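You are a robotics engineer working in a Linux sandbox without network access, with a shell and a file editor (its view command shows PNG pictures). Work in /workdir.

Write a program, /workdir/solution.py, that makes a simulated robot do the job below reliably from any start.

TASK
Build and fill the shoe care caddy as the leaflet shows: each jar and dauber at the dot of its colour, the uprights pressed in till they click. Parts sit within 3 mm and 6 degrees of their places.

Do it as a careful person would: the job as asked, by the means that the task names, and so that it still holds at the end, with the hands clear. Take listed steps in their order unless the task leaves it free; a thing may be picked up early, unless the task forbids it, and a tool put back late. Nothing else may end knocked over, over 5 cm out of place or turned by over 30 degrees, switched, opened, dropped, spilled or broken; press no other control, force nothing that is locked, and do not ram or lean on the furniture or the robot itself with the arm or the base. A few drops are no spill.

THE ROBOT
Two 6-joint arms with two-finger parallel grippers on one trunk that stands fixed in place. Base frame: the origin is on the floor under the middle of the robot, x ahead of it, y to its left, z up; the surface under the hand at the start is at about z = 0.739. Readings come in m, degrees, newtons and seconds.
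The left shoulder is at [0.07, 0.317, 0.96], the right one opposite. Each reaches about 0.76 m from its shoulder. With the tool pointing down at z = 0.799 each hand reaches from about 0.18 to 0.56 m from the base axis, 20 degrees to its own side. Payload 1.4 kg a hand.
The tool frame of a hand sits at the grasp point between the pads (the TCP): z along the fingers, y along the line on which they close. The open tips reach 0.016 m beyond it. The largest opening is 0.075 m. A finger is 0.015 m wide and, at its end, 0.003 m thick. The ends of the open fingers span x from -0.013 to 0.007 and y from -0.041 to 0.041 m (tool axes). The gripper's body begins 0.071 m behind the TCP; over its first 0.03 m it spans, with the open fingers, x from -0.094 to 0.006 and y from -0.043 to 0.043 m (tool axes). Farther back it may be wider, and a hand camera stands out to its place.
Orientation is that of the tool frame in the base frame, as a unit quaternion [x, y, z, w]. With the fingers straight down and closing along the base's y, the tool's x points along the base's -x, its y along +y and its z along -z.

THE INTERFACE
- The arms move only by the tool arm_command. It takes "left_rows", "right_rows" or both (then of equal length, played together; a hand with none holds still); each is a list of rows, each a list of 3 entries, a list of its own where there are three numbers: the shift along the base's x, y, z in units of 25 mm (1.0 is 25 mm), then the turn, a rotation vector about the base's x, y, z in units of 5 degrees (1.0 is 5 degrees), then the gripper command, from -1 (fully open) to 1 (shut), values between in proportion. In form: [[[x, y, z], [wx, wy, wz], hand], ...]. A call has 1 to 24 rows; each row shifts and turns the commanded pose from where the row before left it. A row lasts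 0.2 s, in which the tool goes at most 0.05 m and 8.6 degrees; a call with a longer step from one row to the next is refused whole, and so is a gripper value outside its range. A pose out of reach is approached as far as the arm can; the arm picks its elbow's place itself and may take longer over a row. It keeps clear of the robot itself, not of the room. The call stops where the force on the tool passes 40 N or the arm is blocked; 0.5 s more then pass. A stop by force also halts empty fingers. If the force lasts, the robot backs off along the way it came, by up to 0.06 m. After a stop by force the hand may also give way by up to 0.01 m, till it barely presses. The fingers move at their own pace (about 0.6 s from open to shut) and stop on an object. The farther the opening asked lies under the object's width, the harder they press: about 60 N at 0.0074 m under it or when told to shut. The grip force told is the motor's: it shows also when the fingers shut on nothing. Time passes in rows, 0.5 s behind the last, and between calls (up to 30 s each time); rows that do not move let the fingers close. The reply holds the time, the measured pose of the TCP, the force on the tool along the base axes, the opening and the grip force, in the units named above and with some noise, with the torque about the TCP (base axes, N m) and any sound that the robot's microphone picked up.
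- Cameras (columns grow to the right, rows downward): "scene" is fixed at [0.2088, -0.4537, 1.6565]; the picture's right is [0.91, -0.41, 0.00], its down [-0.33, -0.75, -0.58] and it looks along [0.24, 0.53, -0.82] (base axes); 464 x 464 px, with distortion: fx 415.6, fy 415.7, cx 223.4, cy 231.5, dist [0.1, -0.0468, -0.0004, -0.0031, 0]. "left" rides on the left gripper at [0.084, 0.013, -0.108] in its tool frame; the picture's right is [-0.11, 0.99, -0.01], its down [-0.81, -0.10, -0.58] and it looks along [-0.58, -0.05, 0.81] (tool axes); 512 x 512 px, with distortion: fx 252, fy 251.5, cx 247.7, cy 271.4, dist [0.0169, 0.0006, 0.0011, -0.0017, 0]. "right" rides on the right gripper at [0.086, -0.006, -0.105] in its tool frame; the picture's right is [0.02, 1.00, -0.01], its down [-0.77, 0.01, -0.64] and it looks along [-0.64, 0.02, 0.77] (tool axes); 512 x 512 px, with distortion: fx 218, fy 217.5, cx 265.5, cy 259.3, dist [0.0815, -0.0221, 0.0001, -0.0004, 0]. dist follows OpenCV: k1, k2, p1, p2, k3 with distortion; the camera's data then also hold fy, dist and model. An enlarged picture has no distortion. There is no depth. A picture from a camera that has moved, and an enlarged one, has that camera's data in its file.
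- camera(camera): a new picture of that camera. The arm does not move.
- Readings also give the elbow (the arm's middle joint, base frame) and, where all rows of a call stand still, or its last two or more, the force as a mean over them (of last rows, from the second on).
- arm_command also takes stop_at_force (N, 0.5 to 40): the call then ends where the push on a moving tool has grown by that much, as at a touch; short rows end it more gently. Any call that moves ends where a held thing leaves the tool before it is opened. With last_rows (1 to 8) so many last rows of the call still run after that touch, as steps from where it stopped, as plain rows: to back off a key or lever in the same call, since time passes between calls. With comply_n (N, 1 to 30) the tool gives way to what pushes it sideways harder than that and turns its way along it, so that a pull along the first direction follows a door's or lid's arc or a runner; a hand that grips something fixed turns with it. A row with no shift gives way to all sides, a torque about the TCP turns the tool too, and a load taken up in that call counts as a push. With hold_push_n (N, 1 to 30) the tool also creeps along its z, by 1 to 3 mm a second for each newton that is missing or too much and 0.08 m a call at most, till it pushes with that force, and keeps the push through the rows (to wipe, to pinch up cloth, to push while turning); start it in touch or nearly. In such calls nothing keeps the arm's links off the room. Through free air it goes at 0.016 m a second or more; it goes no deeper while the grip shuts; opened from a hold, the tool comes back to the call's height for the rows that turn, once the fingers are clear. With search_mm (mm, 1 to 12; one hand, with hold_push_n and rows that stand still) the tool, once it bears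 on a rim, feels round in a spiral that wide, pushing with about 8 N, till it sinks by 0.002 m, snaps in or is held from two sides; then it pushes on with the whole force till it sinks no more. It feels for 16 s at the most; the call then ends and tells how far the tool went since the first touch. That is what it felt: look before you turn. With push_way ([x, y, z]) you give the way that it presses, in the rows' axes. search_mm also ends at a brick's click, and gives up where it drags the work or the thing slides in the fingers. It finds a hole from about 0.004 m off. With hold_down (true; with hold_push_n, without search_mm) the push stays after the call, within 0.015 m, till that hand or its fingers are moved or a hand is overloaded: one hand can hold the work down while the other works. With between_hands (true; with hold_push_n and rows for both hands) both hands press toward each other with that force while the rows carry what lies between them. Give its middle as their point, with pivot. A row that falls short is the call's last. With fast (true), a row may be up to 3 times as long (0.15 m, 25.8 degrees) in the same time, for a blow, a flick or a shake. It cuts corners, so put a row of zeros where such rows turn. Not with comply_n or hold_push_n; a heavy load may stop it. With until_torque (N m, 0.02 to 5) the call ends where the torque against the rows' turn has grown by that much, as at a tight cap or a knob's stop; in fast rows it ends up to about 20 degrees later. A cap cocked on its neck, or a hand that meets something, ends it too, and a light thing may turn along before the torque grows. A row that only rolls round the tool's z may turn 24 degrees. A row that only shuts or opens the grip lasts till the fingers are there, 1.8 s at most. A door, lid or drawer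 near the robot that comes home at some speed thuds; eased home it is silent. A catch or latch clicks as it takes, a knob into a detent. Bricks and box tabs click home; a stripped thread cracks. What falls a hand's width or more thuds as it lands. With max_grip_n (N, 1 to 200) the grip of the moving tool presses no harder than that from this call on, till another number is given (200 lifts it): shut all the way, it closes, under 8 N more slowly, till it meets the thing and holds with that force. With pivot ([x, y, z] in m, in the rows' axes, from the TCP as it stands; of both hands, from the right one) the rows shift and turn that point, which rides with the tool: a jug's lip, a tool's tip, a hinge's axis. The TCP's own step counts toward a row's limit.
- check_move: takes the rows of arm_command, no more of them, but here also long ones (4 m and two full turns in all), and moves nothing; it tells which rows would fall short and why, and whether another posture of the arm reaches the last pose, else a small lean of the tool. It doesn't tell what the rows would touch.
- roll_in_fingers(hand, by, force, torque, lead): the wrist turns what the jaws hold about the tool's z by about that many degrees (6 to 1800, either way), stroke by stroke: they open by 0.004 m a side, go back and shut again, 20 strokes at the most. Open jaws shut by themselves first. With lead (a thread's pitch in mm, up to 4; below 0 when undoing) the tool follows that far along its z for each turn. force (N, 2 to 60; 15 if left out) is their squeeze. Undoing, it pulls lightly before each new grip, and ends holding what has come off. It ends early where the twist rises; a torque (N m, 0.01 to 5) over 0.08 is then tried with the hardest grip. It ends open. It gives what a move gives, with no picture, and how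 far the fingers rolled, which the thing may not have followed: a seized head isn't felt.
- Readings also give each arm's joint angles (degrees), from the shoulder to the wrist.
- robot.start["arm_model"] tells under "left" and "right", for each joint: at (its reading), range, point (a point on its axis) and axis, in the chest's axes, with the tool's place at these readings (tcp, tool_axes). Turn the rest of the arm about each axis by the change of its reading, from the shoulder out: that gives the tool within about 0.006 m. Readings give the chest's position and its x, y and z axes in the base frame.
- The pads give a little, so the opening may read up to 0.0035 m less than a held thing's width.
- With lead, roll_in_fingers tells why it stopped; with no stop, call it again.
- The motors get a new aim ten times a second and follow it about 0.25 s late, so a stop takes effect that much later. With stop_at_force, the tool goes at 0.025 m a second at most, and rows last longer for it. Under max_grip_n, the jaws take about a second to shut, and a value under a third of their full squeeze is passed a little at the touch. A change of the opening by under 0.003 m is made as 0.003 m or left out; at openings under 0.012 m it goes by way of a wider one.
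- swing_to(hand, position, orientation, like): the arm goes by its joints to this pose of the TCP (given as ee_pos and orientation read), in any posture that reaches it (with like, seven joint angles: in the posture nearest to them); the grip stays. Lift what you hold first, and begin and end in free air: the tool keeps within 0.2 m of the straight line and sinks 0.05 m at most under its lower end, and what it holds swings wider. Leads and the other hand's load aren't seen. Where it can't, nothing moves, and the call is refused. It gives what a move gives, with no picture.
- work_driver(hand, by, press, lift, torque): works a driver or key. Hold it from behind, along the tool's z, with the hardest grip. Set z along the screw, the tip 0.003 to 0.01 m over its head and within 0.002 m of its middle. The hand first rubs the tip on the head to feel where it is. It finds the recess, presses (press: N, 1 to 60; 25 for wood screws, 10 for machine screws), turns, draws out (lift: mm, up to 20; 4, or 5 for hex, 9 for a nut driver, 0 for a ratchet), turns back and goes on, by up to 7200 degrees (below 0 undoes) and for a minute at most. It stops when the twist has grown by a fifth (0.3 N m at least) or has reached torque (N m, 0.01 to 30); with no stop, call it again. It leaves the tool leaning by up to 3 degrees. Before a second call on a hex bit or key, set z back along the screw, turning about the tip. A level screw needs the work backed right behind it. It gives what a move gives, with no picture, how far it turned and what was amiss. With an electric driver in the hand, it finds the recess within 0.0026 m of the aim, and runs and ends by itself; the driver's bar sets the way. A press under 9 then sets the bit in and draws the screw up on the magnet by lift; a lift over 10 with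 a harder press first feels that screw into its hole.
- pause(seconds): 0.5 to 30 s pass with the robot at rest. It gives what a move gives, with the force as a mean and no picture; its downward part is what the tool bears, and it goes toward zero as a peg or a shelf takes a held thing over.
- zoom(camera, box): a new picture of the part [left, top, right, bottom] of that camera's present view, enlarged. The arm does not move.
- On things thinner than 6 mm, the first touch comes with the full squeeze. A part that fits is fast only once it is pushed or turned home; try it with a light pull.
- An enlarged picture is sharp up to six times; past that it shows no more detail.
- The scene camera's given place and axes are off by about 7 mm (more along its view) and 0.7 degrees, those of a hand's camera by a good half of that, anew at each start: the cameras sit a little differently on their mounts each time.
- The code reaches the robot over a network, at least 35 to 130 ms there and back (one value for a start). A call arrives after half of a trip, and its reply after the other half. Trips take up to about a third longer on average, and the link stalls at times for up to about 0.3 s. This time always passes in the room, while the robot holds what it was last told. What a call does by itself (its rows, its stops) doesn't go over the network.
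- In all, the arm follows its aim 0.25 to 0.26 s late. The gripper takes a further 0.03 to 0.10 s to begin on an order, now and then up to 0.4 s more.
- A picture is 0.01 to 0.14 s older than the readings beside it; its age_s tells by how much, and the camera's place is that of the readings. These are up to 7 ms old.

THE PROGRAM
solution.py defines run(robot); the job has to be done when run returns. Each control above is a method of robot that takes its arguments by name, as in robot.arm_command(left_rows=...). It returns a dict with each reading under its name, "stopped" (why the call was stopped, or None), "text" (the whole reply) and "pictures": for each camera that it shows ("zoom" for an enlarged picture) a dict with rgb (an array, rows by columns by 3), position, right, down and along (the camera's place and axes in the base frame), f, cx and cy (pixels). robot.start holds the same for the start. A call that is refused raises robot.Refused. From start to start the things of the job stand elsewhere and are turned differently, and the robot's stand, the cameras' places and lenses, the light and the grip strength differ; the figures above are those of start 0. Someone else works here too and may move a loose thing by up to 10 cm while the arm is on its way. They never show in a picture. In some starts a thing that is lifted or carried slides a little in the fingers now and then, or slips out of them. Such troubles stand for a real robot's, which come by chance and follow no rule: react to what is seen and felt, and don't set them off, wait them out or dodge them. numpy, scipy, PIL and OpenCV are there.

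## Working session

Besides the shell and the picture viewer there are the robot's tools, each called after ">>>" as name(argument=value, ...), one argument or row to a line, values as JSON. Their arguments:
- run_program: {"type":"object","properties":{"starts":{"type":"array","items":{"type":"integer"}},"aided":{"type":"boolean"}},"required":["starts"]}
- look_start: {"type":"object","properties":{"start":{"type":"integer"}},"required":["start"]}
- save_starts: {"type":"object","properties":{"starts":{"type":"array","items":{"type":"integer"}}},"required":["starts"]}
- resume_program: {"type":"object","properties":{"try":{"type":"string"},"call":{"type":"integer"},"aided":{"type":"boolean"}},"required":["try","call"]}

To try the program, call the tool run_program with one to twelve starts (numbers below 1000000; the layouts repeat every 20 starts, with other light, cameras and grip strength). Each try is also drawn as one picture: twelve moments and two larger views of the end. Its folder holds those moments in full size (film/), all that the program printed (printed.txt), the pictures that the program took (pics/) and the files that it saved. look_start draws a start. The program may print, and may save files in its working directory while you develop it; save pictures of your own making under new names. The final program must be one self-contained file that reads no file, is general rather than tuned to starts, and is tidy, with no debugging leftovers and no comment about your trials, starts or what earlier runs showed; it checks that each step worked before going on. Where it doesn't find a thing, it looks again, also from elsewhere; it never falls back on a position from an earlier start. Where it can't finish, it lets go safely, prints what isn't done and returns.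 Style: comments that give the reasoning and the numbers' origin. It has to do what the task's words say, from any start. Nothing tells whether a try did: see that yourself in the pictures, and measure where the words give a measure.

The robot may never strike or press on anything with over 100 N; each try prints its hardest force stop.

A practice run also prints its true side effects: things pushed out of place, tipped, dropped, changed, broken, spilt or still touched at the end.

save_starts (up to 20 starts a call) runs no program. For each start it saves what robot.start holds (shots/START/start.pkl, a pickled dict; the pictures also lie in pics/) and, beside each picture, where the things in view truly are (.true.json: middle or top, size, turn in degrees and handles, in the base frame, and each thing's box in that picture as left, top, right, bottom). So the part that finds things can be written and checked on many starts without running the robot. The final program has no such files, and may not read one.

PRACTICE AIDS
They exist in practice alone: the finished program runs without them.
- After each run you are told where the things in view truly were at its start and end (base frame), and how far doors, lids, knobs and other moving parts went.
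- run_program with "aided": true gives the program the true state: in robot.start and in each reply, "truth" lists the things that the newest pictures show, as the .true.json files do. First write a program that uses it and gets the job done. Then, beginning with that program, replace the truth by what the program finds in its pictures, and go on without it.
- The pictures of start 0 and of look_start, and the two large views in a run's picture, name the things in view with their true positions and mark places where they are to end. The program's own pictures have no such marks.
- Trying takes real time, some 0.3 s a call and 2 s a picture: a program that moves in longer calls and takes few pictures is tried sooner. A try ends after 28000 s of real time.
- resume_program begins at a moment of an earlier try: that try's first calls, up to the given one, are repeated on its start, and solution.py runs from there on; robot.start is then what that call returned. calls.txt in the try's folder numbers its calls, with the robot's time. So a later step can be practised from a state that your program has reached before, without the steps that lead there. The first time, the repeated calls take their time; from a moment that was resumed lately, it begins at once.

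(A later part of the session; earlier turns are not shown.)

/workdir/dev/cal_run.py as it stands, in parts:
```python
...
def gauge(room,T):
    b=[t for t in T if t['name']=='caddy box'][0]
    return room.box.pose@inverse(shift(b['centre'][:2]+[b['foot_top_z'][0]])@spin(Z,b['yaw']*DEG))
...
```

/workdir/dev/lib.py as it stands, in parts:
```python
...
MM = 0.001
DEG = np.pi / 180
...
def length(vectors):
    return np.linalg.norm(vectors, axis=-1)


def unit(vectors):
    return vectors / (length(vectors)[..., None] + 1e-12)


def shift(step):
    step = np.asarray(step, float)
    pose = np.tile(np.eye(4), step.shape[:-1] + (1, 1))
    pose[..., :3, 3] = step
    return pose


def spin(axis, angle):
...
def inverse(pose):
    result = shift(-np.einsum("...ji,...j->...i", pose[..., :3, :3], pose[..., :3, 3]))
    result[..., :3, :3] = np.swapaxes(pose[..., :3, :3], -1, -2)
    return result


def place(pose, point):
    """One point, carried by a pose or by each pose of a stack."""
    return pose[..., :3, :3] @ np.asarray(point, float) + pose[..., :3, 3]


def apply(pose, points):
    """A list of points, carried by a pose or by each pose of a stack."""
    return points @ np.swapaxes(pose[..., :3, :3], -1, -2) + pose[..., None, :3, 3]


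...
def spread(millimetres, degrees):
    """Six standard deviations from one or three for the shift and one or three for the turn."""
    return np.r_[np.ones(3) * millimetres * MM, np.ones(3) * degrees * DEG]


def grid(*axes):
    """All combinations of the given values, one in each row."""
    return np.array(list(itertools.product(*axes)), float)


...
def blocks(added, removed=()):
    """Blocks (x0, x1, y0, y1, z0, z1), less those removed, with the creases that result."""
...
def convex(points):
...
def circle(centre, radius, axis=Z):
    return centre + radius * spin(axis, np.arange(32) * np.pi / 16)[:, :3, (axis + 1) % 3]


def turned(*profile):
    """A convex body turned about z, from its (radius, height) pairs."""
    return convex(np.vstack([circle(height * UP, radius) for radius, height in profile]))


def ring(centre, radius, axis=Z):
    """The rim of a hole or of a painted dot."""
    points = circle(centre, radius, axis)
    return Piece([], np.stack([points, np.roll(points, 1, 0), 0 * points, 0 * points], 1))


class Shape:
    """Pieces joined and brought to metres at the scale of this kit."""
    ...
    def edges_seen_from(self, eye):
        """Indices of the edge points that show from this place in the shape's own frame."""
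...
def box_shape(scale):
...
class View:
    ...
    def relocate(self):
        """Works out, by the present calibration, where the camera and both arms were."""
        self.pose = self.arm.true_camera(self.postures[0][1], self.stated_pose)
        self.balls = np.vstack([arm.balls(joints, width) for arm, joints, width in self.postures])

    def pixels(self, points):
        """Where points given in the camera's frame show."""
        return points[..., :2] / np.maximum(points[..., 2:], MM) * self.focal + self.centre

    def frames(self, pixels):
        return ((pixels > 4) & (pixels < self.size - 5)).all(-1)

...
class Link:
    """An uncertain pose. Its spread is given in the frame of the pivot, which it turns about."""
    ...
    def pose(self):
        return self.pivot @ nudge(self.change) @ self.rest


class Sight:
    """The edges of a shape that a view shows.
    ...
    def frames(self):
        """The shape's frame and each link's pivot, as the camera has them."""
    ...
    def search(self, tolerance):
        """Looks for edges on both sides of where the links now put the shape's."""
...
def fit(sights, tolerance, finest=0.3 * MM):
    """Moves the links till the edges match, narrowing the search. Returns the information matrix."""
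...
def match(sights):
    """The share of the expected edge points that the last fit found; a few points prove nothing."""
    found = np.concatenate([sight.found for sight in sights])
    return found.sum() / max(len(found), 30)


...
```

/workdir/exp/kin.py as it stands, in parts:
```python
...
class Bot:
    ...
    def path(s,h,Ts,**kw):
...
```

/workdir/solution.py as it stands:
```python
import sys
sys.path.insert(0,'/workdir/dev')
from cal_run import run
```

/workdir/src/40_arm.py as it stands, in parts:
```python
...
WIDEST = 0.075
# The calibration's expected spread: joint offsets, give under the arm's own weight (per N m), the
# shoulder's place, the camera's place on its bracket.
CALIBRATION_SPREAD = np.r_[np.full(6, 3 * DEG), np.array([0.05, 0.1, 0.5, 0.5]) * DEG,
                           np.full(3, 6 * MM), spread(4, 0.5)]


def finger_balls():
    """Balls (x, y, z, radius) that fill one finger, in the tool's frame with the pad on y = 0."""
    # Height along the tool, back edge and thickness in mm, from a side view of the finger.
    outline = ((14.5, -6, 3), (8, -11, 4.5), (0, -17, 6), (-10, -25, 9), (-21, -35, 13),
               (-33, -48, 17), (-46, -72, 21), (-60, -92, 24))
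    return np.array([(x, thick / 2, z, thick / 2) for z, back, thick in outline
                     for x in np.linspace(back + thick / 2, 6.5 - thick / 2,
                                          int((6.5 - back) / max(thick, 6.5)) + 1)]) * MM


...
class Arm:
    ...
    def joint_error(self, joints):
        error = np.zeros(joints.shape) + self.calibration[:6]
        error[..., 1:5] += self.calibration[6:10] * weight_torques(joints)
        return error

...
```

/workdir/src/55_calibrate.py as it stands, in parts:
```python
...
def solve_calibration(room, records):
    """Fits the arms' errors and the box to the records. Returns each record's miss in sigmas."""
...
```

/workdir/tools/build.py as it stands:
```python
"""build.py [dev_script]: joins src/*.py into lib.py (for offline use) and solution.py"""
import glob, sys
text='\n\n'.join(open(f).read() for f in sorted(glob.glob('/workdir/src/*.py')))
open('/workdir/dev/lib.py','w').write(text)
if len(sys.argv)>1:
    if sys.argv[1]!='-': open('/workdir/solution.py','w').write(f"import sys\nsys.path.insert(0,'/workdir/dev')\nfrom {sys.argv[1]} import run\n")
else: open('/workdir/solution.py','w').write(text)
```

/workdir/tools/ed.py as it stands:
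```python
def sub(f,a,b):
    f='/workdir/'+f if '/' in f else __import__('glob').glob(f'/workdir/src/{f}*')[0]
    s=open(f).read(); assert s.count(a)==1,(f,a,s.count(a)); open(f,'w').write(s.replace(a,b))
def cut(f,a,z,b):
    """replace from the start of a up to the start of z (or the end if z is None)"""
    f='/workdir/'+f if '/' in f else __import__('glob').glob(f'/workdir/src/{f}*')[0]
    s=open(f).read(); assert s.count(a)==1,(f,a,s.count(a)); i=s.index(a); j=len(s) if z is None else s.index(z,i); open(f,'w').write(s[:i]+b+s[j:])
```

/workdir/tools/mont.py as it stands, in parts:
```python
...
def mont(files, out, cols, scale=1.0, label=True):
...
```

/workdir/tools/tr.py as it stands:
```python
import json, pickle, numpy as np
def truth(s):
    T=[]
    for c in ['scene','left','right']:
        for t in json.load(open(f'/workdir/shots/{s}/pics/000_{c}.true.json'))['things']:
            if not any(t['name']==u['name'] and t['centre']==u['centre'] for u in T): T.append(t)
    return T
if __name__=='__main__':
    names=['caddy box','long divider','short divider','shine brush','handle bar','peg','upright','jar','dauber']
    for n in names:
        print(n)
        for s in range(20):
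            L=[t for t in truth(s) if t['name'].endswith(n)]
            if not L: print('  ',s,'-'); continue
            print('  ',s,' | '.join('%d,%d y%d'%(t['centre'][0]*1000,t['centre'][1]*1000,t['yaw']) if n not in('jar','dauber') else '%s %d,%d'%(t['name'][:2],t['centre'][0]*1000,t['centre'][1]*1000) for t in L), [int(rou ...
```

>>> run_program(
  starts=[1,2,3,9,17,19,13,18],
  aided=true,
)

```text
start 1: the program ran to its end; ended at 258 s after 190 calls; force stops 0; side effects: none; picture: runs/014_start1/film.png
truly, at the start (base frame, m): caddy box middle [0.427, 0.195, 0.759], turned -11.0 degrees; long divider middle [0.418, -0.138, 0.76], turned -128.0 degrees; short divider middle [0.355, -0.089, 0.76], turned 142.0 degrees; short divider middle [0.387, -0.114, 0.76], turned -39.0 degrees; shine brush middle [0.38, -0.285, 0.763], turned 9.0 degrees; handle bar middle [0.626, 0.277, 0.749], turned 81.0 degrees; black cream jar middle [0.558, 0.591, 0.763], turned -75.0 degrees; black cream dauber middle [0.453, 0.395, 0.795], turned -53.0 degrees; brown cream jar middle [0.61, 0.493, 0.763], turned -37.0 degrees; brown cream dauber middle [0.436, 0.446, 0.795], turned -169.0 degrees; red cream jar middle [0.364, 0.578, 0.763], turned -92.0 degrees; red cream dauber middle [0.469, 0.343, 0.795], turned -106.0 degrees; peg middle [0.635, -0.059, 0.753], turned -86.0 degrees; peg middle [0.639, -0.108, 0.753], turned -86.0 degrees; upright middle [0.5, 0.457, 0.82], turned 108.0 degrees; upright middle [0.527, 0.372, 0.82], turned -73.0 degrees
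truly, at the end (base frame, m): caddy box middle [0.427, 0.195, 0.759], turned -11.0 degrees; long divider middle [0.418, -0.138, 0.76], turned -128.0 degrees; short divider middle [0.355, -0.089, 0.76], turned 142.0 degrees; short divider middle [0.387, -0.114, 0.76], turned -39.0 degrees; shine brush middle [0.38, -0.285, 0.763], turned 9.0 degrees; handle bar middle [0.626, 0.277, 0.749], turned 81.0 degrees; black cream jar middle [0.558, 0.591, 0.763], turned -75.0 degrees; black cream dauber middle [0.453, 0.395, 0.795], turned -53.0 degrees; brown cream jar middle [0.61, 0.493, 0.763], turned -37.0 degrees; brown cream dauber middle [0.436, 0.446, 0.795], turned -169.0 degrees; red cream jar middle [0.364, 0.578, 0.763], turned -92.0 degrees; red cream dauber middle [0.469, 0.343, 0.795], turned -106.0 degrees; peg middle [0.635, -0.059, 0.753], turned -86.0 degrees; peg middle [0.639, -0.108, 0.753], turned -86.0 degrees; upright middle [0.5, 0.457, 0.82], turned 108.0 degrees; upright middle [0.527, 0.372, 0.82], turned -73.0 degrees
miss 3.5 s 0.9916 [441.14 190.97 737.43] -12.108843451217867 cpu 16.982806626

start 2: the program ran to its end; ended at 268 s after 202 calls; force stops 0; side effects: none; picture: runs/014_start2/film.png
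truly, at the start (base frame, m): caddy box middle [0.398, -0.025, 0.749], turned -39.0 degrees; long divider middle [0.384, -0.28, 0.75], turned -133.0 degrees; short divider middle [0.325, -0.223, 0.75], turned 137.0 degrees; short divider middle [0.355, -0.252, 0.75], turned 137.0 degrees; shine brush middle [0.702, -0.375, 0.754], turned -109.0 degrees; handle bar middle [0.601, -0.061, 0.739], turned -94.0 degrees; black cream jar middle [0.383, 0.399, 0.754], turned -88.0 degrees; black cream dauber middle [0.536, 0.311, 0.786], turned 132.0 degrees; brown cream jar middle [0.769, 0.323, 0.754], turned -99.0 degrees; brown cream dauber middle [0.52, 0.257, 0.786], turned 61.0 degrees; red cream jar middle [0.527, 0.41, 0.754], turned 26.0 degrees; red cream dauber middle [0.504, 0.203, 0.786], turned -38.0 degrees; peg middle [0.524, -0.255, 0.743], turned -107.0 degrees; peg middle [0.508, -0.307, 0.743], turned -107.0 degrees; upright middle [0.597, 0.283, 0.812], turned 74.0 degrees; upright middle [0.571, 0.194, 0.812], turned 74.0 degrees
truly, at the end (base frame, m): caddy box middle [0.398, -0.025, 0.749], turned -39.0 degrees; long divider middle [0.384, -0.28, 0.75], turned -133.0 degrees; short divider middle [0.325, -0.223, 0.75], turned 137.0 degrees; short divider middle [0.355, -0.252, 0.75], turned 137.0 degrees; shine brush middle [0.702, -0.375, 0.754], turned -109.0 degrees; handle bar middle [0.601, -0.061, 0.739], turned -94.0 degrees; black cream jar middle [0.383, 0.399, 0.754], turned -88.0 degrees; black cream dauber middle [0.536, 0.311, 0.786], turned 132.0 degrees; brown cream jar middle [0.769, 0.323, 0.754], turned -99.0 degrees; brown cream dauber middle [0.52, 0.257, 0.786], turned 61.0 degrees; red cream jar middle [0.527, 0.41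, 0.754], turned 26.0 degrees; red cream dauber middle [0.504, 0.203, 0.786], turned -38.0 degrees; peg middle [0.524, -0.255, 0.743], turned -107.0 degrees; peg middle [0.508, -0.307, 0.743], turned -107.0 degrees; upright middle [0.597, 0.283, 0.812], turned 74.0 degrees; upright middle [0.571, 0.194, 0.812], turned 74.0 degrees
miss 4.3 s 1.0223 [394.39 -25.78 735.38] -39.14111180505619 cpu 18.522579436999997

start 3: the program ran to its end; ended at 236 s after 205 calls; force stops 0; side effects: none; picture: runs/014_start3/film.png
truly, at the start (base frame, m): caddy box middle [0.417, -0.036, 0.755], turned -97.0 degrees; long divider middle [0.507, -0.284, 0.756], turned -93.0 degrees; short divider middle [0.431, -0.274, 0.756], turned 177.0 degrees; short divider middle [0.469, -0.276, 0.756], turned 177.0 degrees; shine brush middle [0.53, -0.473, 0.759], turned -5.0 degrees; handle bar middle [0.659, -0.019, 0.745], turned 126.0 degrees; black cream jar middle [0.382, 0.341, 0.759], turned 37.0 degrees; black cream dauber middle [0.419, 0.237, 0.789], turned 57.0 degrees; brown cream jar middle [0.561, 0.359, 0.759], turned 168.0 degrees; brown cream dauber middle [0.374, 0.208, 0.789], turned -3.0 degrees; red cream jar middle [0.801, 0.28, 0.759], turned 137.0 degrees; red cream dauber middle [0.464, 0.265, 0.789], turned 14.0 degrees; peg middle [0.628, -0.297, 0.749], turned -90.0 degrees; peg middle [0.628, -0.348, 0.749], turned -90.0 degrees; upright middle [0.489, 0.207, 0.814], turned 32.0 degrees; upright middle [0.416, 0.161, 0.814], turned 32.0 degrees
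truly, at the end (base frame, m): caddy box middle [0.417, -0.036, 0.755], turned -97.0 degrees; long divider middle [0.507, -0.284, 0.756], turned -93.0 degrees; short divider middle [0.431, -0.274, 0.756], turned 177.0 degrees; short divider middle [0.469, -0.276, 0.756], turned 177.0 degrees; shine brush middle [0.53, -0.473, 0.759], turned -5.0 degrees; handle bar middle [0.659, -0.019, 0.745], turned 126.0 degrees; black cream jar middle [0.382, 0.341, 0.759], turned 37.0 degrees; black cream dauber middle [0.419, 0.237, 0.789], turned 57.0 degrees; brown cream jar middle [0.561, 0.359, 0.759], turned 168.0 degrees; brown cream dauber middle [0.374, 0.208, 0.789], turned -3.0 degrees; red cream jar middle [0.801, 0.28, 0.759], turned 137.0 degrees; red cream dauber middle [0.464, 0.265, 0.789], turned 14.0 degrees; peg middle [0.628, -0.297, 0.749], turned -90.0 degrees; peg middle [0.628, -0.348, 0.749], turned -90.0 degrees; upright middle [0.489, 0.207, 0.814], turned 32.0 degrees; upright middle [0.416, 0.161, 0.814], turned 32.0 degrees
miss 2.7 s 0.9595 [414.12 -27.24 738.53] -96.38311904130389 cpu 18.357867821

start 9: the program ran to its end; ended at 247 s after 202 calls; force stops 0; side effects: none; picture: runs/014_start9/film.png
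truly, at the start (base frame, m): caddy box middle [0.448, -0.066, 0.753], turned 64.0 degrees; long divider middle [0.391, -0.319, 0.749], turned -80.0 degrees; short divider middle [0.291, -0.336, 0.754], turned -170.0 degrees; short divider middle [0.331, -0.329, 0.754], turned -170.0 degrees; shine brush middle [0.409, -0.479, 0.757], turned 0.0 degrees; handle bar middle [0.638, -0.042, 0.742], turned -112.0 degrees; black cream jar middle [0.732, 0.191, 0.757], turned -19.0 degrees; black cream dauber middle [0.467, 0.155, 0.789], turned 165.0 degrees; brown cream jar middle [0.546, 0.349, 0.757], turned 71.0 degrees; brown cream dauber middle [0.497, 0.203, 0.789], turned -105.0 degrees; red cream jar middle [0.368, 0.306, 0.757], turned 70.0 degrees; red cream dauber middle [0.527, 0.25, 0.789], turned 151.0 degrees; peg middle [0.539, -0.35, 0.747], turned -137.0 degrees; peg middle [0.502, -0.386, 0.747], turned -137.0 degrees; upright middle [0.577, 0.206, 0.816], turned 58.0 degrees; upright middle [0.528, 0.129, 0.816], turned 58.0 degrees
truly, at the end (base frame, m): caddy box middle [0.448, -0.066, 0.753], turned 64.0 degrees; long divider middle [0.391, -0.319, 0.749], turned -80.0 degrees; short divider middle [0.291, -0.336, 0.754], turned -170.0 degrees; short divider middle [0.331, -0.329, 0.754], turned -170.0 degrees; shine brush middle [0.409, -0.479, 0.757], turned 0.0 degrees; handle bar middle [0.638, -0.042, 0.742], turned -112.0 degrees; black cream jar middle [0.732, 0.191, 0.757], turned -19.0 degrees; black cream dauber middle [0.467, 0.155, 0.789], turned 165.0 degrees; brown cream jar middle [0.546, 0.349, 0.757], turned 71.0 degrees; brown cream dauber middle [0.497, 0.203, 0.789], turned -105.0 degrees; red cream jar middle [0.368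, 0.306, 0.757], turned 70.0 degrees; red cream dauber middle [0.527, 0.25, 0.789], turned 151.0 degrees; peg middle [0.539, -0.35, 0.747], turned -137.0 degrees; peg middle [0.502, -0.386, 0.747], turned -137.0 degrees; upright middle [0.577, 0.206, 0.816], turned 58.0 degrees; upright middle [0.528, 0.129, 0.816], turned 58.0 degrees
miss 3.9 s 1.0184 [441.9  -59.95 736.57] 64.63923332599991 cpu 17.303530828

start 17: the program ran to its end; ended at 285 s after 200 calls; force stops 0; side effects: none; picture: runs/014_start17/film.png
truly, at the start (base frame, m): caddy box middle [0.318, 0.213, 0.753], turned -44.0 degrees; long divider middle [0.581, 0.07, 0.754], turned -61.0 degrees; short divider middle [0.512, 0.032, 0.754], turned -151.0 degrees; short divider middle [0.547, 0.051, 0.754], turned -151.0 degrees; shine brush middle [0.695, -0.032, 0.757], turned 35.0 degrees; handle bar middle [0.589, 0.32, 0.743], turned -34.0 degrees; black cream jar middle [0.361, 0.689, 0.757], turned -127.0 degrees; black cream dauber middle [0.232, 0.579, 0.788], turned -28.0 degrees; brown cream dauber middle [0.238, 0.471, 0.788], turned 41.0 degrees; red cream jar middle [0.158, 0.616, 0.757], turned -40.0 degrees; red cream dauber middle [0.235, 0.525, 0.788], turned -88.0 degrees; peg middle [0.614, 0.199, 0.747], turned -57.0 degrees; peg middle [0.641, 0.158, 0.747], turned -57.0 degrees; upright middle [0.296, 0.573, 0.813], turned 94.0 degrees; upright middle [0.301, 0.485, 0.813], turned 96.0 degrees; dauber holder middle [0.275, 0.527, 0.747], turned -86.0 degrees
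truly, at the end (base frame, m): caddy box middle [0.318, 0.213, 0.753], turned -44.0 degrees; long divider middle [0.581, 0.07, 0.754], turned -61.0 degrees; short divider middle [0.512, 0.032, 0.754], turned -151.0 degrees; short divider middle [0.547, 0.051, 0.754], turned -151.0 degrees; shine brush middle [0.695, -0.032, 0.757], turned 35.0 degrees; handle bar middle [0.589, 0.32, 0.743], turned -34.0 degrees; black cream jar middle [0.361, 0.689, 0.757], turned -127.0 degrees; black cream dauber middle [0.232, 0.579, 0.788], turned -28.0 degrees; brown cream dauber middle [0.238, 0.471, 0.788], turned 41.0 degrees; red cream jar middle [0.158, 0.616, 0.757], turned -40.0 degrees; red cream dauber middle [0.235, 0.525, 0.788], turned -88.0 degrees; peg middle [0.614, 0.199, 0.747], turned -57.0 degrees; peg middle [0.641, 0.158, 0.747], turned -57.0 degrees; upright middle [0.296, 0.573, 0.813], turned 94.0 degrees; upright middle [0.301, 0.485, 0.813], turned 96.0 degrees; dauber holder middle [0.275, 0.527, 0.747], turned -86.0 degrees
miss 4.1 s 0.9852 [328.62 216.02 733.97] -44.25476819369292 cpu 17.883755758

start 19: the program ran to its end; ended at 277 s after 199 calls; force stops 0; side effects: none; picture: runs/014_start19/film.png
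truly, at the start (base frame, m): caddy box middle [0.38, 0.238, 0.76], turned 9.0 degrees; long divider middle [0.396, -0.048, 0.761], turned -80.0 degrees; short divider middle [0.314, -0.062, 0.761], turned -170.0 degrees; short divider middle [0.355, -0.055, 0.761], turned -171.0 degrees; shine brush middle [0.363, -0.229, 0.764], turned 22.0 degrees; handle bar middle [0.599, 0.386, 0.749], turned -87.0 degrees; black cream jar middle [0.433, 0.633, 0.764], turned 27.0 degrees; black cream dauber middle [0.355, 0.48, 0.797], turned 70.0 degrees; brown cream jar middle [0.522, 0.597, 0.764], turned -11.0 degrees; brown cream dauber middle [0.339, 0.535, 0.797], turned 44.0 degrees; red cream jar middle [0.264, 0.601, 0.764], turned -80.0 degrees; red cream dauber middle [0.371, 0.425, 0.797], turned -60.0 degrees; peg middle [0.516, 0.077, 0.753], turned -86.0 degrees; peg middle [0.52, 0.029, 0.753], turned -86.0 degrees; upright middle [0.407, 0.544, 0.824], turned 106.0 degrees; upright middle [0.433, 0.453, 0.824], turned 106.0 degrees
truly, at the end (base frame, m): caddy box middle [0.38, 0.238, 0.76], turned 9.0 degrees; long divider middle [0.396, -0.048, 0.761], turned -80.0 degrees; short divider middle [0.314, -0.062, 0.761], turned -170.0 degrees; short divider middle [0.355, -0.055, 0.761], turned -171.0 degrees; shine brush middle [0.363, -0.229, 0.764], turned 22.0 degrees; handle bar middle [0.599, 0.386, 0.749], turned -87.0 degrees; black cream jar middle [0.433, 0.633, 0.764], turned 27.0 degrees; black cream dauber middle [0.355, 0.48, 0.797], turned 70.0 degrees; brown cream jar middle [0.522, 0.597, 0.764], turned -11.0 degrees; brown cream dauber middle [0.339, 0.535, 0.797], turned 44.0 degrees; red cream jar middle [0.264, 0.601, 0.764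], turned -80.0 degrees; red cream dauber middle [0.371, 0.425, 0.797], turned -60.0 degrees; peg middle [0.516, 0.077, 0.753], turned -86.0 degrees; peg middle [0.52, 0.029, 0.753], turned -86.0 degrees; upright middle [0.407, 0.544, 0.824], turned 106.0 degrees; upright middle [0.433, 0.453, 0.824], turned 106.0 degrees
miss 4.5 s 1.0427 [379.47 236.88 741.61] 9.287118495157769 cpu 18.420228089

start 13: the program ran to its end; ended at 277 s after 212 calls; force stops 0; side effects: none; picture: runs/014_start13/film.png
truly, at the start (base frame, m): caddy box middle [0.465, -0.01, 0.75], turned -142.0 degrees; long divider middle [0.541, -0.221, 0.751], turned -94.0 degrees; short divider middle [0.466, -0.216, 0.751], turned 176.0 degrees; short divider middle [0.504, -0.219, 0.751], turned 176.0 degrees; shine brush middle [0.389, -0.342, 0.754], turned -140.0 degrees; handle bar middle [0.685, 0.062, 0.741], turned 100.0 degrees; black cream jar middle [0.471, 0.414, 0.754], turned 107.0 degrees; black cream dauber middle [0.504, 0.19, 0.784], turned -98.0 degrees; brown cream jar middle [0.29, 0.316, 0.754], turned -19.0 degrees; brown cream dauber middle [0.486, 0.238, 0.784], turned -97.0 degrees; red cream jar middle [0.647, 0.252, 0.754], turned -79.0 degrees; red cream dauber middle [0.467, 0.286, 0.784], turned -133.0 degrees; peg middle [0.637, -0.226, 0.745], turned -130.0 degrees; peg middle [0.604, -0.265, 0.745], turned -130.0 degrees; upright middle [0.527, 0.299, 0.808], turned 111.0 degrees; upright middle [0.557, 0.22, 0.808], turned 111.0 degrees
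truly, at the end (base frame, m): caddy box middle [0.465, -0.01, 0.75], turned -142.0 degrees; long divider middle [0.541, -0.221, 0.751], turned -94.0 degrees; short divider middle [0.466, -0.216, 0.751], turned 176.0 degrees; short divider middle [0.504, -0.219, 0.751], turned 176.0 degrees; shine brush middle [0.389, -0.342, 0.754], turned -140.0 degrees; handle bar middle [0.685, 0.062, 0.741], turned 100.0 degrees; black cream jar middle [0.471, 0.414, 0.754], turned 107.0 degrees; black cream dauber middle [0.504, 0.19, 0.784], turned -98.0 degrees; brown cream jar middle [0.29, 0.316, 0.754], turned -19.0 degrees; brown cream dauber middle [0.486, 0.238, 0.784], turned -97.0 degrees; red cream jar middle [0.647, 0.252, 0.754], turned -79.0 degrees; red cream dauber middle [0.467, 0.286, 0.784], turned -133.0 degrees; peg middle [0.637, -0.226, 0.745], turned -130.0 degrees; peg middle [0.604, -0.265, 0.745], turned -130.0 degrees; upright middle [0.527, 0.299, 0.808], turned 111.0 degrees; upright middle [0.557, 0.22, 0.808], turned 111.0 degrees
miss 6.1 s 0.9381 [468.14   5.08 732.93] -139.9778562274995 cpu 17.11770292

start 18: the program ran to its end; ended at 252 s after 199 calls; force stops 0; side effects: none; picture: runs/014_start18/film.png
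truly, at the start (base frame, m): caddy box middle [0.375, 0.054, 0.749], turned 106.0 degrees; long divider middle [0.56, -0.173, 0.75], turned -78.0 degrees; short divider middle [0.48, -0.189, 0.75], turned -168.0 degrees; short divider middle [0.52, -0.181, 0.75], turned 11.0 degrees; shine brush middle [0.523, -0.368, 0.753], turned -8.0 degrees; handle bar middle [0.545, 0.151, 0.739], turned 94.0 degrees; black cream jar middle [0.686, 0.425, 0.753], turned 14.0 degrees; black cream dauber middle [0.334, 0.309, 0.785], turned 179.0 degrees; brown cream jar middle [0.418, 0.494, 0.753], turned -17.0 degrees; brown cream dauber middle [0.348, 0.255, 0.785], turned 128.0 degrees; red cream jar middle [0.516, 0.484, 0.753], turned -33.0 degrees; red cream dauber middle [0.319, 0.363, 0.785], turned 6.0 degrees; peg middle [0.663, -0.115, 0.742], turned -92.0 degrees; peg middle [0.661, -0.165, 0.742], turned -92.0 degrees; upright middle [0.386, 0.37, 0.812], turned 105.0 degrees; upright middle [0.41, 0.282, 0.812], turned 105.0 degrees
truly, at the end (base frame, m): caddy box middle [0.375, 0.054, 0.749], turned 106.0 degrees; long divider middle [0.56, -0.173, 0.75], turned -78.0 degrees; short divider middle [0.48, -0.189, 0.75], turned -168.0 degrees; short divider middle [0.52, -0.181, 0.75], turned 11.0 degrees; shine brush middle [0.523, -0.368, 0.753], turned -8.0 degrees; handle bar middle [0.545, 0.151, 0.739], turned 94.0 degrees; black cream jar middle [0.686, 0.425, 0.753], turned 14.0 degrees; black cream dauber middle [0.334, 0.309, 0.785], turned 179.0 degrees; brown cream jar middle [0.418, 0.494, 0.753], turned -17.0 degrees; brown cream dauber middle [0.348, 0.255, 0.785], turned 128.0 degrees; red cream jar middle [0.516, 0.484, 0.753], turned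 -33.0 degrees; red cream dauber middle [0.319, 0.363, 0.785], turned 6.0 degrees; peg middle [0.663, -0.115, 0.742], turned -92.0 degrees; peg middle [0.661, -0.165, 0.742], turned -92.0 degrees; upright middle [0.386, 0.37, 0.812], turned 105.0 degrees; upright middle [0.41, 0.282, 0.812], turned 105.0 degrees
miss 2.6 s 1.0213 [372.2   52.68 731.21] 105.39256515900016 cpu 17.075761275
```

```bash
cd /workdir && cat > dev/u.py <<'EOF'
from lib import *
import lib, pickle, time, sys, glob
sys.path.insert(0,'/workdir/tools'); from mont import mont
from tr import truth
from cal_run import gauge, Spy
np.set_printoptions(precision=2,suppress=True,linewidth=200)
RUNS=sorted(glob.glob('/workdir/runs/01[34]_*'))
def load(d): return pickle.load(open(d+'/room.pkl','rb'))
def bgr(v,k=1,gain=1.25): return cv2.resize(cv2.convertScaleAbs(v.rgb[:,:,::-1],alpha=gain),None,fx=k,fy=k,interpolation=cv2.INTER_CUBIC)
def dots(im,uv,col=(255,255,0),k=1):
    for i,u in enumerate(uv): cv2.circle(im,tuple(np.clip(((u+.5)*k-.5)*16,-1e5,1e5).astype(int).tolist()),12,col if isinstance(col,tuple) else col[i],-1,cv2.LINE_AA,4)
    return im
def show(sights,k=1):
    ims={}
    for s in sights:
        im=ims.setdefault(s.view,bgr(s.view,k)); dots(im,s.view.pixels(apply(s.frames()[0],s.points)),[(255,255,0) if f>.5 else (255,0,255) for f in s.found],k)
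    return list(ims.values())
EOF
cd dev && cat > t2.py <<'EOF'
from u import *
C=[];ims=[]
for d in RUNS:
    room,views,T=load(d); b=[t for t in T if t['name']=='caddy box'][0]; print(d[-7:],'%.4f'%(room.scale-b['size'][0]/.2775),end=' ')
    for a in room.arms:
        C.append(a.calibration/np.r_[[DEG]*10,[MM]*6,[DEG]*3]); v=[v for v in views if v.arm is a][4]; w=v.postures[0][2]
        P=np.vstack([grid([.0065],[-w/2,w/2],np.arange(-.024,.0161,.004)),grid([-.005,0],[-w/2-.003,w/2+.003],[.016])]); uv=v.pixels(apply(inverse(a.mount),P)); c=(uv[-1]*2).astype(int)
        ims.append(dots(bgr(v,2,1.8),uv,k=2)[c[1]-50:c[1]+110,c[0]-90:c[0]+60])
C=np.array(C); print(); print(C.mean(0)); print(C.std(0)); print(C[:8])
mont(ims,'../tmp/a.png',10,1)
room,views,T=load(RUNS[-1]); ims=[]
for n in 'jar','dauber','upright','peg','brush','short divider':
    V=[(unit(v.pose[:3,3]-t['centre'])[2]+2*length(v.pose[:3,3]-t['centre']),i,v) for i,(t,v) in enumerate(room.close) if t['name'].endswith(n)]
    ims+=[bgr(v) for _,_,v in sorted(V)[:2]]
mont(ims,'../tmp/b.png',4,.75)
EOF
python t2.py
```

```text
start12 -0.0002 _start6 -0.0005 _start1 0.0007 start13 0.0012 start17 0.0014 start18 0.0014 start19 -0.0024 _start2 -0.0047 _start3 -0.0026 _start9 -0.0014 
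[-0.1  -0.35  0.1  -0.1   0.51 -0.29  0.05  0.04  0.25  0.03 -0.   -0.    0.56  0.21  0.88 -0.97 -0.03 -0.02 -0.03]
[1.02 0.45 0.58 2.09 1.1  2.15 0.02 0.06 0.26 0.31 0.75 1.71 1.56 2.44 2.62 3.93 0.34 0.2  0.19]
[[-2.31 -0.23  0.32 -1.88  2.44 -0.71  0.03  0.    0.6  -0.11 -1.38 -1.78  3.03 -1.77 -0.78  4.08  0.61 -0.12 -0.06]
 [-1.31 -0.25  0.63  2.54 -1.68 -0.35  0.03 -0.    0.26 -0.3   1.38  1.78 -1.75  2.52  1.23 -1.14 -0.46  0.23  0.07]
 [-0.77 -0.36 -0.68 -1.01  1.16 -0.33  0.06  0.08  0.19  0.16 -0.57 -1.97  1.71 -4.4  -3.38 -5.55 -0.15 -0.22 -0.01]
 [-0.71 -0.89 -0.01  0.26 -0.84  2.04  0.07  0.09  0.36  0.04  0.56  1.97 -0.63 -2.21  0.97  0.28 -0.04 -0.37 -0.07]
 [ 0.   -0.96  1.12 -4.5  -1.41 -1.18  0.08 -0.   -0.11 -0.79 -0.36 -0.64 -2.06 -0.68  4.27 -2.37 -0.4  -0.11 -0.1 ]
 [-0.96  0.62  0.03 -2.01  0.79 -0.44  0.02  0.08  0.94  0.42  0.36  0.64  2.62  2.79 -3.73 -9.97 -0.07 -0.31 -0.33]
 [ 2.21 -0.62  0.35  2.14 -0.01 -1.5   0.09  0.15 -0.26  0.03  1.36 -1.65  1.87 -0.11 -2.66 -0.31 -0.27  0.29  0.15]
 [ 1.36 -0.32 -0.7  -2.46  1.01 -0.74  0.05  0.09  0.08  0.2  -1.36  1.65  0.31  1.17  1.07 -3.77 -0.45  0.09  0.02]]
```

View /workdir/tmp/a.png

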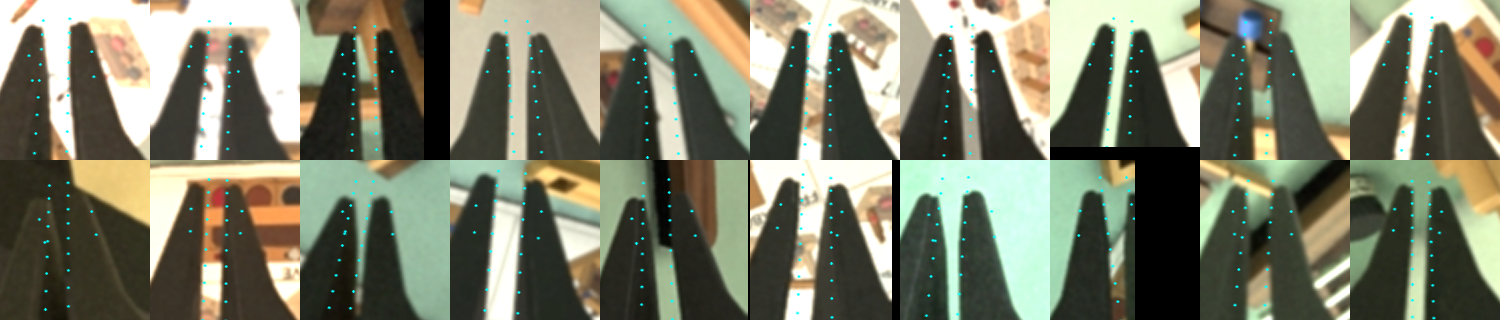

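View /workdir/tmp/b.png

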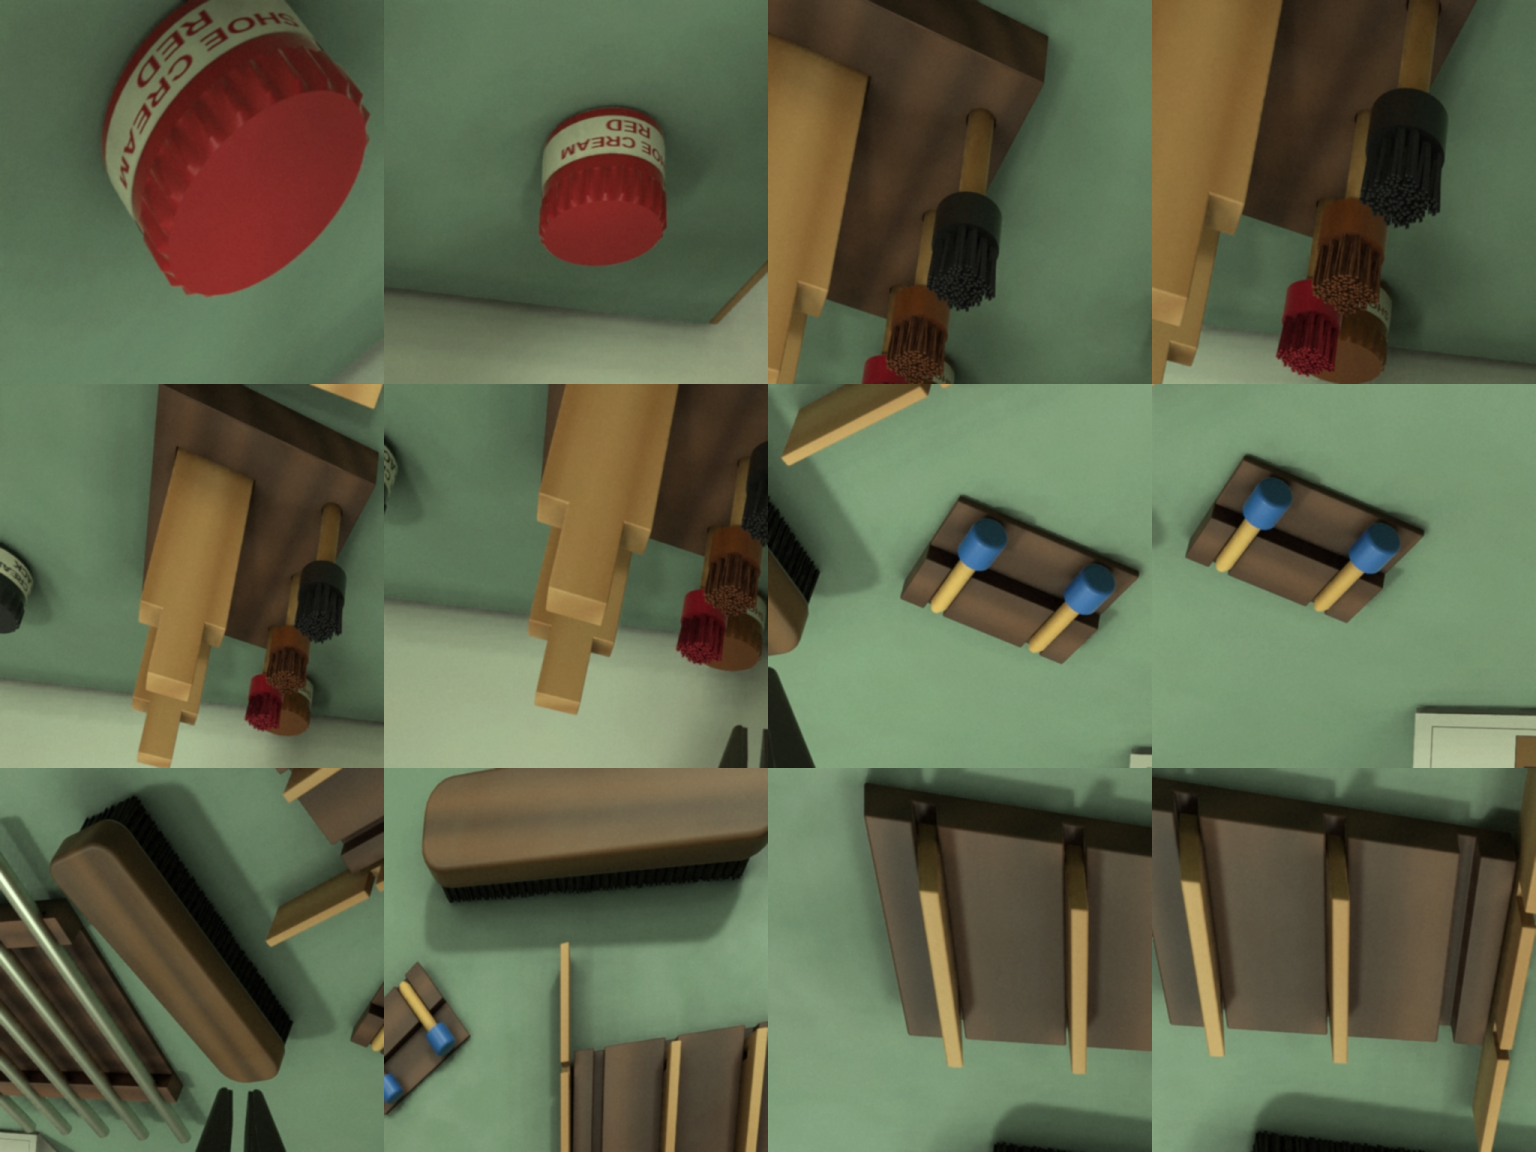

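```bash
cd /workdir && python - <<'EOF'
import sys; sys.path.insert(0,'tools')
from ed import *
cut('40',"# The calibration's expected spread","def finger_balls",'''# The calibration's expected spread: joint offsets, give under the arm's own weight (per N m), the
# shoulder's place, the camera's place on its bracket.
CALIBRATION_SPREAD = np.r_[np.array([2, 1.2, 1.2, 3, 2, 3, 0.03, 0.06, 0.3, 0.3]) * DEG,
                           np.full(3, 2 * MM), spread(4, 0.4)]
USUAL_GIVE = np.array([0.05, 0.05, 0.25, 0.25]) * DEG       # per N m, behind the motors' readings


''')
sub('40',"+= self.calibration[6:10] * weight","+= (USUAL_GIVE + self.calibration[6:10]) * weight")
EOF
python tools/build.py -; cd dev; cat > t3.py <<'EOF'
from u import *
for d in RUNS:
    room,views,T=load(d); m=solve_calibration(room,room.records); b=[t for t in T if t['name']=='caddy box'][0]
    room.table=room.box.pose[2,3]; room.box.shape=box_shape(room.scale)
    for v in views+[v for _,v in getattr(room,'close',[])]: v.relocate()
    print(d[-7:],'%.4f %.1f %.1f'%(room.scale-b['size'][0]/.2775,m.mean(),m.max()),end=' | ')
    pickle.dump((room,views,T),open(d+'/room.pkl','wb'))
EOF
python t3.py; cat > dims.py <<'EOF'
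from u import *
from scipy.spatial import cKDTree
def rrect(L,W,r,z): 
    c=circle((0,0,0),r); c=apply(spin(Z,np.pi/32),c); return c+np.sign(c)*(L/2-r,W/2-r,0)+(0,0,z)
M={
'long divider':(dict(L=205.6,T=4.8,H=28,sw=6,sz=14,sx=33.7),lambda g:[blocks([(-g.L/2,g.L/2,-g.T/2,g.T/2,0,g.H)],[(s*g.sx-g.sw/2,s*g.sx+g.sw/2,-g.T/2,g.T/2,g.sz,g.H) for s in(-1,1)])],4.7,15),
'short divider':(dict(L=75.6,T=4.8,H=28),lambda g:[blocks([(-g.T/2,g.T/2,-g.L/2,g.L/2,0,g.H)])],4.7,15),
'upright':(dict(T=16,W=40,S=113,t0=15.9,w0=20,t1=14.5,w1=19,H=150,hz=136,hr=5),lambda g:[blocks([(-g.T/2,g.T/2,-g.W/2,g.W/2,0,g.S)]),convex(np.vstack([grid((-g.t0/2,g.t0/2),(-g.w0/2,g.w0/2),[g.S]),grid((-g.t1/2,g.t1/2),(-g.w1/2,g.w1/2),[g.H])]))]+[ring((0,s*9.9,g.hz),g.hr,Y) for s in(-1,1)],4.7,26),
'bar':(dict(L=286,W=36,T=16,x=121,a=17,b=21),lambda g:[blocks([(-g.L/2,g.L/2,-g.W/2,g.W/2,0,g.T)],[(s*g.x-g.a/2,s*g.x+g.a/2,-g.b/2,g.b/2,0,g.T) for s in(-1,1)])],0,1),
'jar':(dict(r=24,R=25,R2=24.5,z=26,H=45,l0=4),lambda g:[turned((g.r,0),(g.r,g.l0)),turned((g.r,g.l0),(g.r,g.z)),turned((g.R,g.z),(g.R2,g.H))],0,1),
'dauber':(dict(r=4.7,R=12.5,z1=65,z2=80,b=10.5,b2=10.5,H=97),lambda g:[turned((g.r,0),(g.r,60)),turned((6,60),(g.R,g.z1),(g.R,g.z2)),turned((g.b,g.z2),(g.b2,g.H))],4.7,26),
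'peg':(dict(r=4.25,rt=2.5,t=5,R=8,h=41,c=1.5,L=57),lambda g:[turned((g.rt,0),(g.r,g.t),(g.r,g.h)),turned((g.R,g.h),(g.R,g.L-g.c),(g.R-g.c,g.L))],None,6),
'brush':(dict(L=184,W=46,r=10,z=24,H=45,c=5,l=170,w=38),lambda g:[blocks([(-g.l/2,g.l/2,-g.w/2,g.w/2,0,g.z)]),convex(np.vstack([rrect(g.L-2*i,g.W-2*i,g.r-i,z) for i,z in((0,g.z),(0,g.H-g.c),(.3*g.c,g.H-.3*g.c),(g.c,g.H))]))],0,1)}
if __name__=='__main__':
  data=[]
  for d in RUNS[2:]:
    room,views,T=load(d); data.append((room,gauge(room,T))); del views; room.records=None
  ims=[]
  for n in sys.argv[1:] or M:
    p,f,z0,fl=M[n]; keys=list(p); x=np.array(list(p.values()),float); x0=x.copy(); mk=lambda x,s=1:Shape(s,*f(type('g',(),dict(zip(keys,x)))))
    for it in range(4):
        meas=[];Q=[];S=[];zs=[]
        for room,G in data:
            sh=mk(x,room.scale); s=room.scale
            for c in {tuple(t['centre']) for t,_ in room.close if t['name'].endswith(n)}:
                TV=[(t,v) for t,v in room.close if tuple(t['centre'])==c]; t=TV[0][0]
                if len(TV)<3: continue
                P=G@shift(c)@spin(Z,t['yaw']*DEG)
                if z0 is None: P[2,3]=room.table+12.5*MM*s; P=P@spin(X,90*DEG)@shift(-sh.middle)
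                else: P[2,3]=room.table+z0*MM*s
                for tol in(3*MM,1*MM):
                    L=Link(P,spread((4,4,.05 if z0 is not None else 1),(.4,.4,2)),shift(P[:3,3])); ss=[Sight(v,sh,Link(v.pose,spread(.6,.1)),[L],floor=room.table+fl*MM*s) for _,v in TV]; fit(ss,tol,.4*MM); P=L.pose
                Q.append(match(ss)); S+=ss; zs.append((place(P,sh.middle)[2]-room.table)/s/MM)
                for si in ss:
                    if len(si.points)<20: continue
                    si.search(.5*MM); F=si.frames()[0]; uv=si.view.pixels(apply(F,si.points)); off=si.targets[:,0]-(uv*si.normals).sum(1); ok=si.weights[:,0]>.5
                    F[:3,3]/=s; meas.append((si.view,F,(uv+off[:,None]*si.normals)[ok],si.normals[ok],si.per_metre))
        meas=sorted(meas,key=lambda m:-len(m[2]))[:40]
        def res(x):
            sh=mk(x); R=[]
            for v,F,uv,nn,pm in meas:
                i=sh.edges_seen_from(inverse(F)[:3,3]); u=v.pixels(apply(F,sh.points[i])); t=unit(v.pixels(apply(F,sh.points[i]+.1*sh.steps[i]))-u)
                ang=lambda t:np.c_[t[:,0]**2-t[:,1]**2,2*t[:,0]*t[:,1]]*6
                j=cKDTree(np.c_[u,ang(t)]).query(np.c_[uv,-ang(nn)])[1]; m=t[j][:,::-1]*(1,-1); R.append(((uv-u[j])*m).sum(1)*np.sign((m*nn).sum(1))/pm/MM)
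            return np.concatenate(R)
        for k in range(2):
            r=res(x); J=np.clip(np.stack([(res(x+e*.1)-r)/.1 for e in np.eye(len(x))],1),-1.2,1.2); w=1/(1+(r/.5)**2)**2
            x=x-np.linalg.solve(J.T@(J*w[:,None])+np.eye(len(x)),J.T@(w*r))
    print(n,len(Q),'q',np.percentile(Q,[10,50,90]),'mad %.2f z %.1f'%(np.median(abs(r)),np.median(zs)),{k:round(float(v),2) for k,v in zip(keys,x)},flush=True)
    ims+=show(sorted(S,key=lambda s:-len(s.points))[1:2])
  mont(ims,'../tmp/a.png',4,.8)
EOF
time python dims.py
```

```text
start12 0.0002 1.8 3.1 | _start6 -0.0002 2.3 3.6 | _start1 0.0013 2.5 3.8 | start13 0.0013 2.7 6.1 | start17 0.0013 2.4 4.2 | start18 0.0021 1.4 2.7 | start19 -0.0015 2.2 4.4 | _start2 -0.0034 2.8 4.3 | _start3 -0.0016 1.5 2.6 | _start9 -0.0012 1.9 3.9 | long divider 7 q [0.82 0.88 0.95] mad 0.07 z 18.7 {'L': 204.71, 'T': 4.65, 'H': 27.99, 'sw': 6.22, 'sz': 13.5, 'sx': 33.67}
short divider 16 q [0.86 0.93 0.98] mad 0.06 z 18.7 {'L': 75.59, 'T': 4.7, 'H': 27.96}
upright 12 q [0.72 0.85 0.87] mad 0.10 z 79.3 {'T': 15.61, 'W': 39.55, 'S': 114.0, 't0': 15.43, 'w0': 19.54, 't1': 15.72, 'w1': 19.67, 'H': 149.08, 'hz': 135.79, 'hr': 3.97}
bar 5 q [0.7  0.98 0.98] mad 0.06 z 8.0 {'L': 285.44, 'W': 35.8, 'T': 15.95, 'x': 121.02, 'a': 17.3, 'b': 21.17}
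jar 6 q [0.71 0.78 0.81] mad 0.34 z 22.6 {'r': 23.55, 'R': 24.65, 'R2': 24.84, 'z': 26.05, 'H': 45.15, 'l0': 2.93}
dauber 20 q [0.77 0.8  0.84] mad 0.27 z 53.2 {'r': 5.06, 'R': 12.5, 'z1': 65.64, 'z2': 79.81, 'b': 10.65, 'b2': 10.22, 'H': 97.0}
peg 14 q [0.83 0.93 0.99] mad 0.07 z 11.5 {'r': 4.01, 'rt': 2.56, 't': 4.11, 'R': 8.0, 'h': 41.17, 'c': 1.41, 'L': 56.68}
brush 4 q [0.8  0.86 0.93] mad 0.13 z 22.2 {'L': 184.29, 'W': 45.52, 'r': 11.66, 'z': 23.65, 'H': 44.28, 'c': 3.09, 'l': 170.94, 'w': 37.89}
real	0m35.798s
user	0m42.987s
sys	0m0.478s
```

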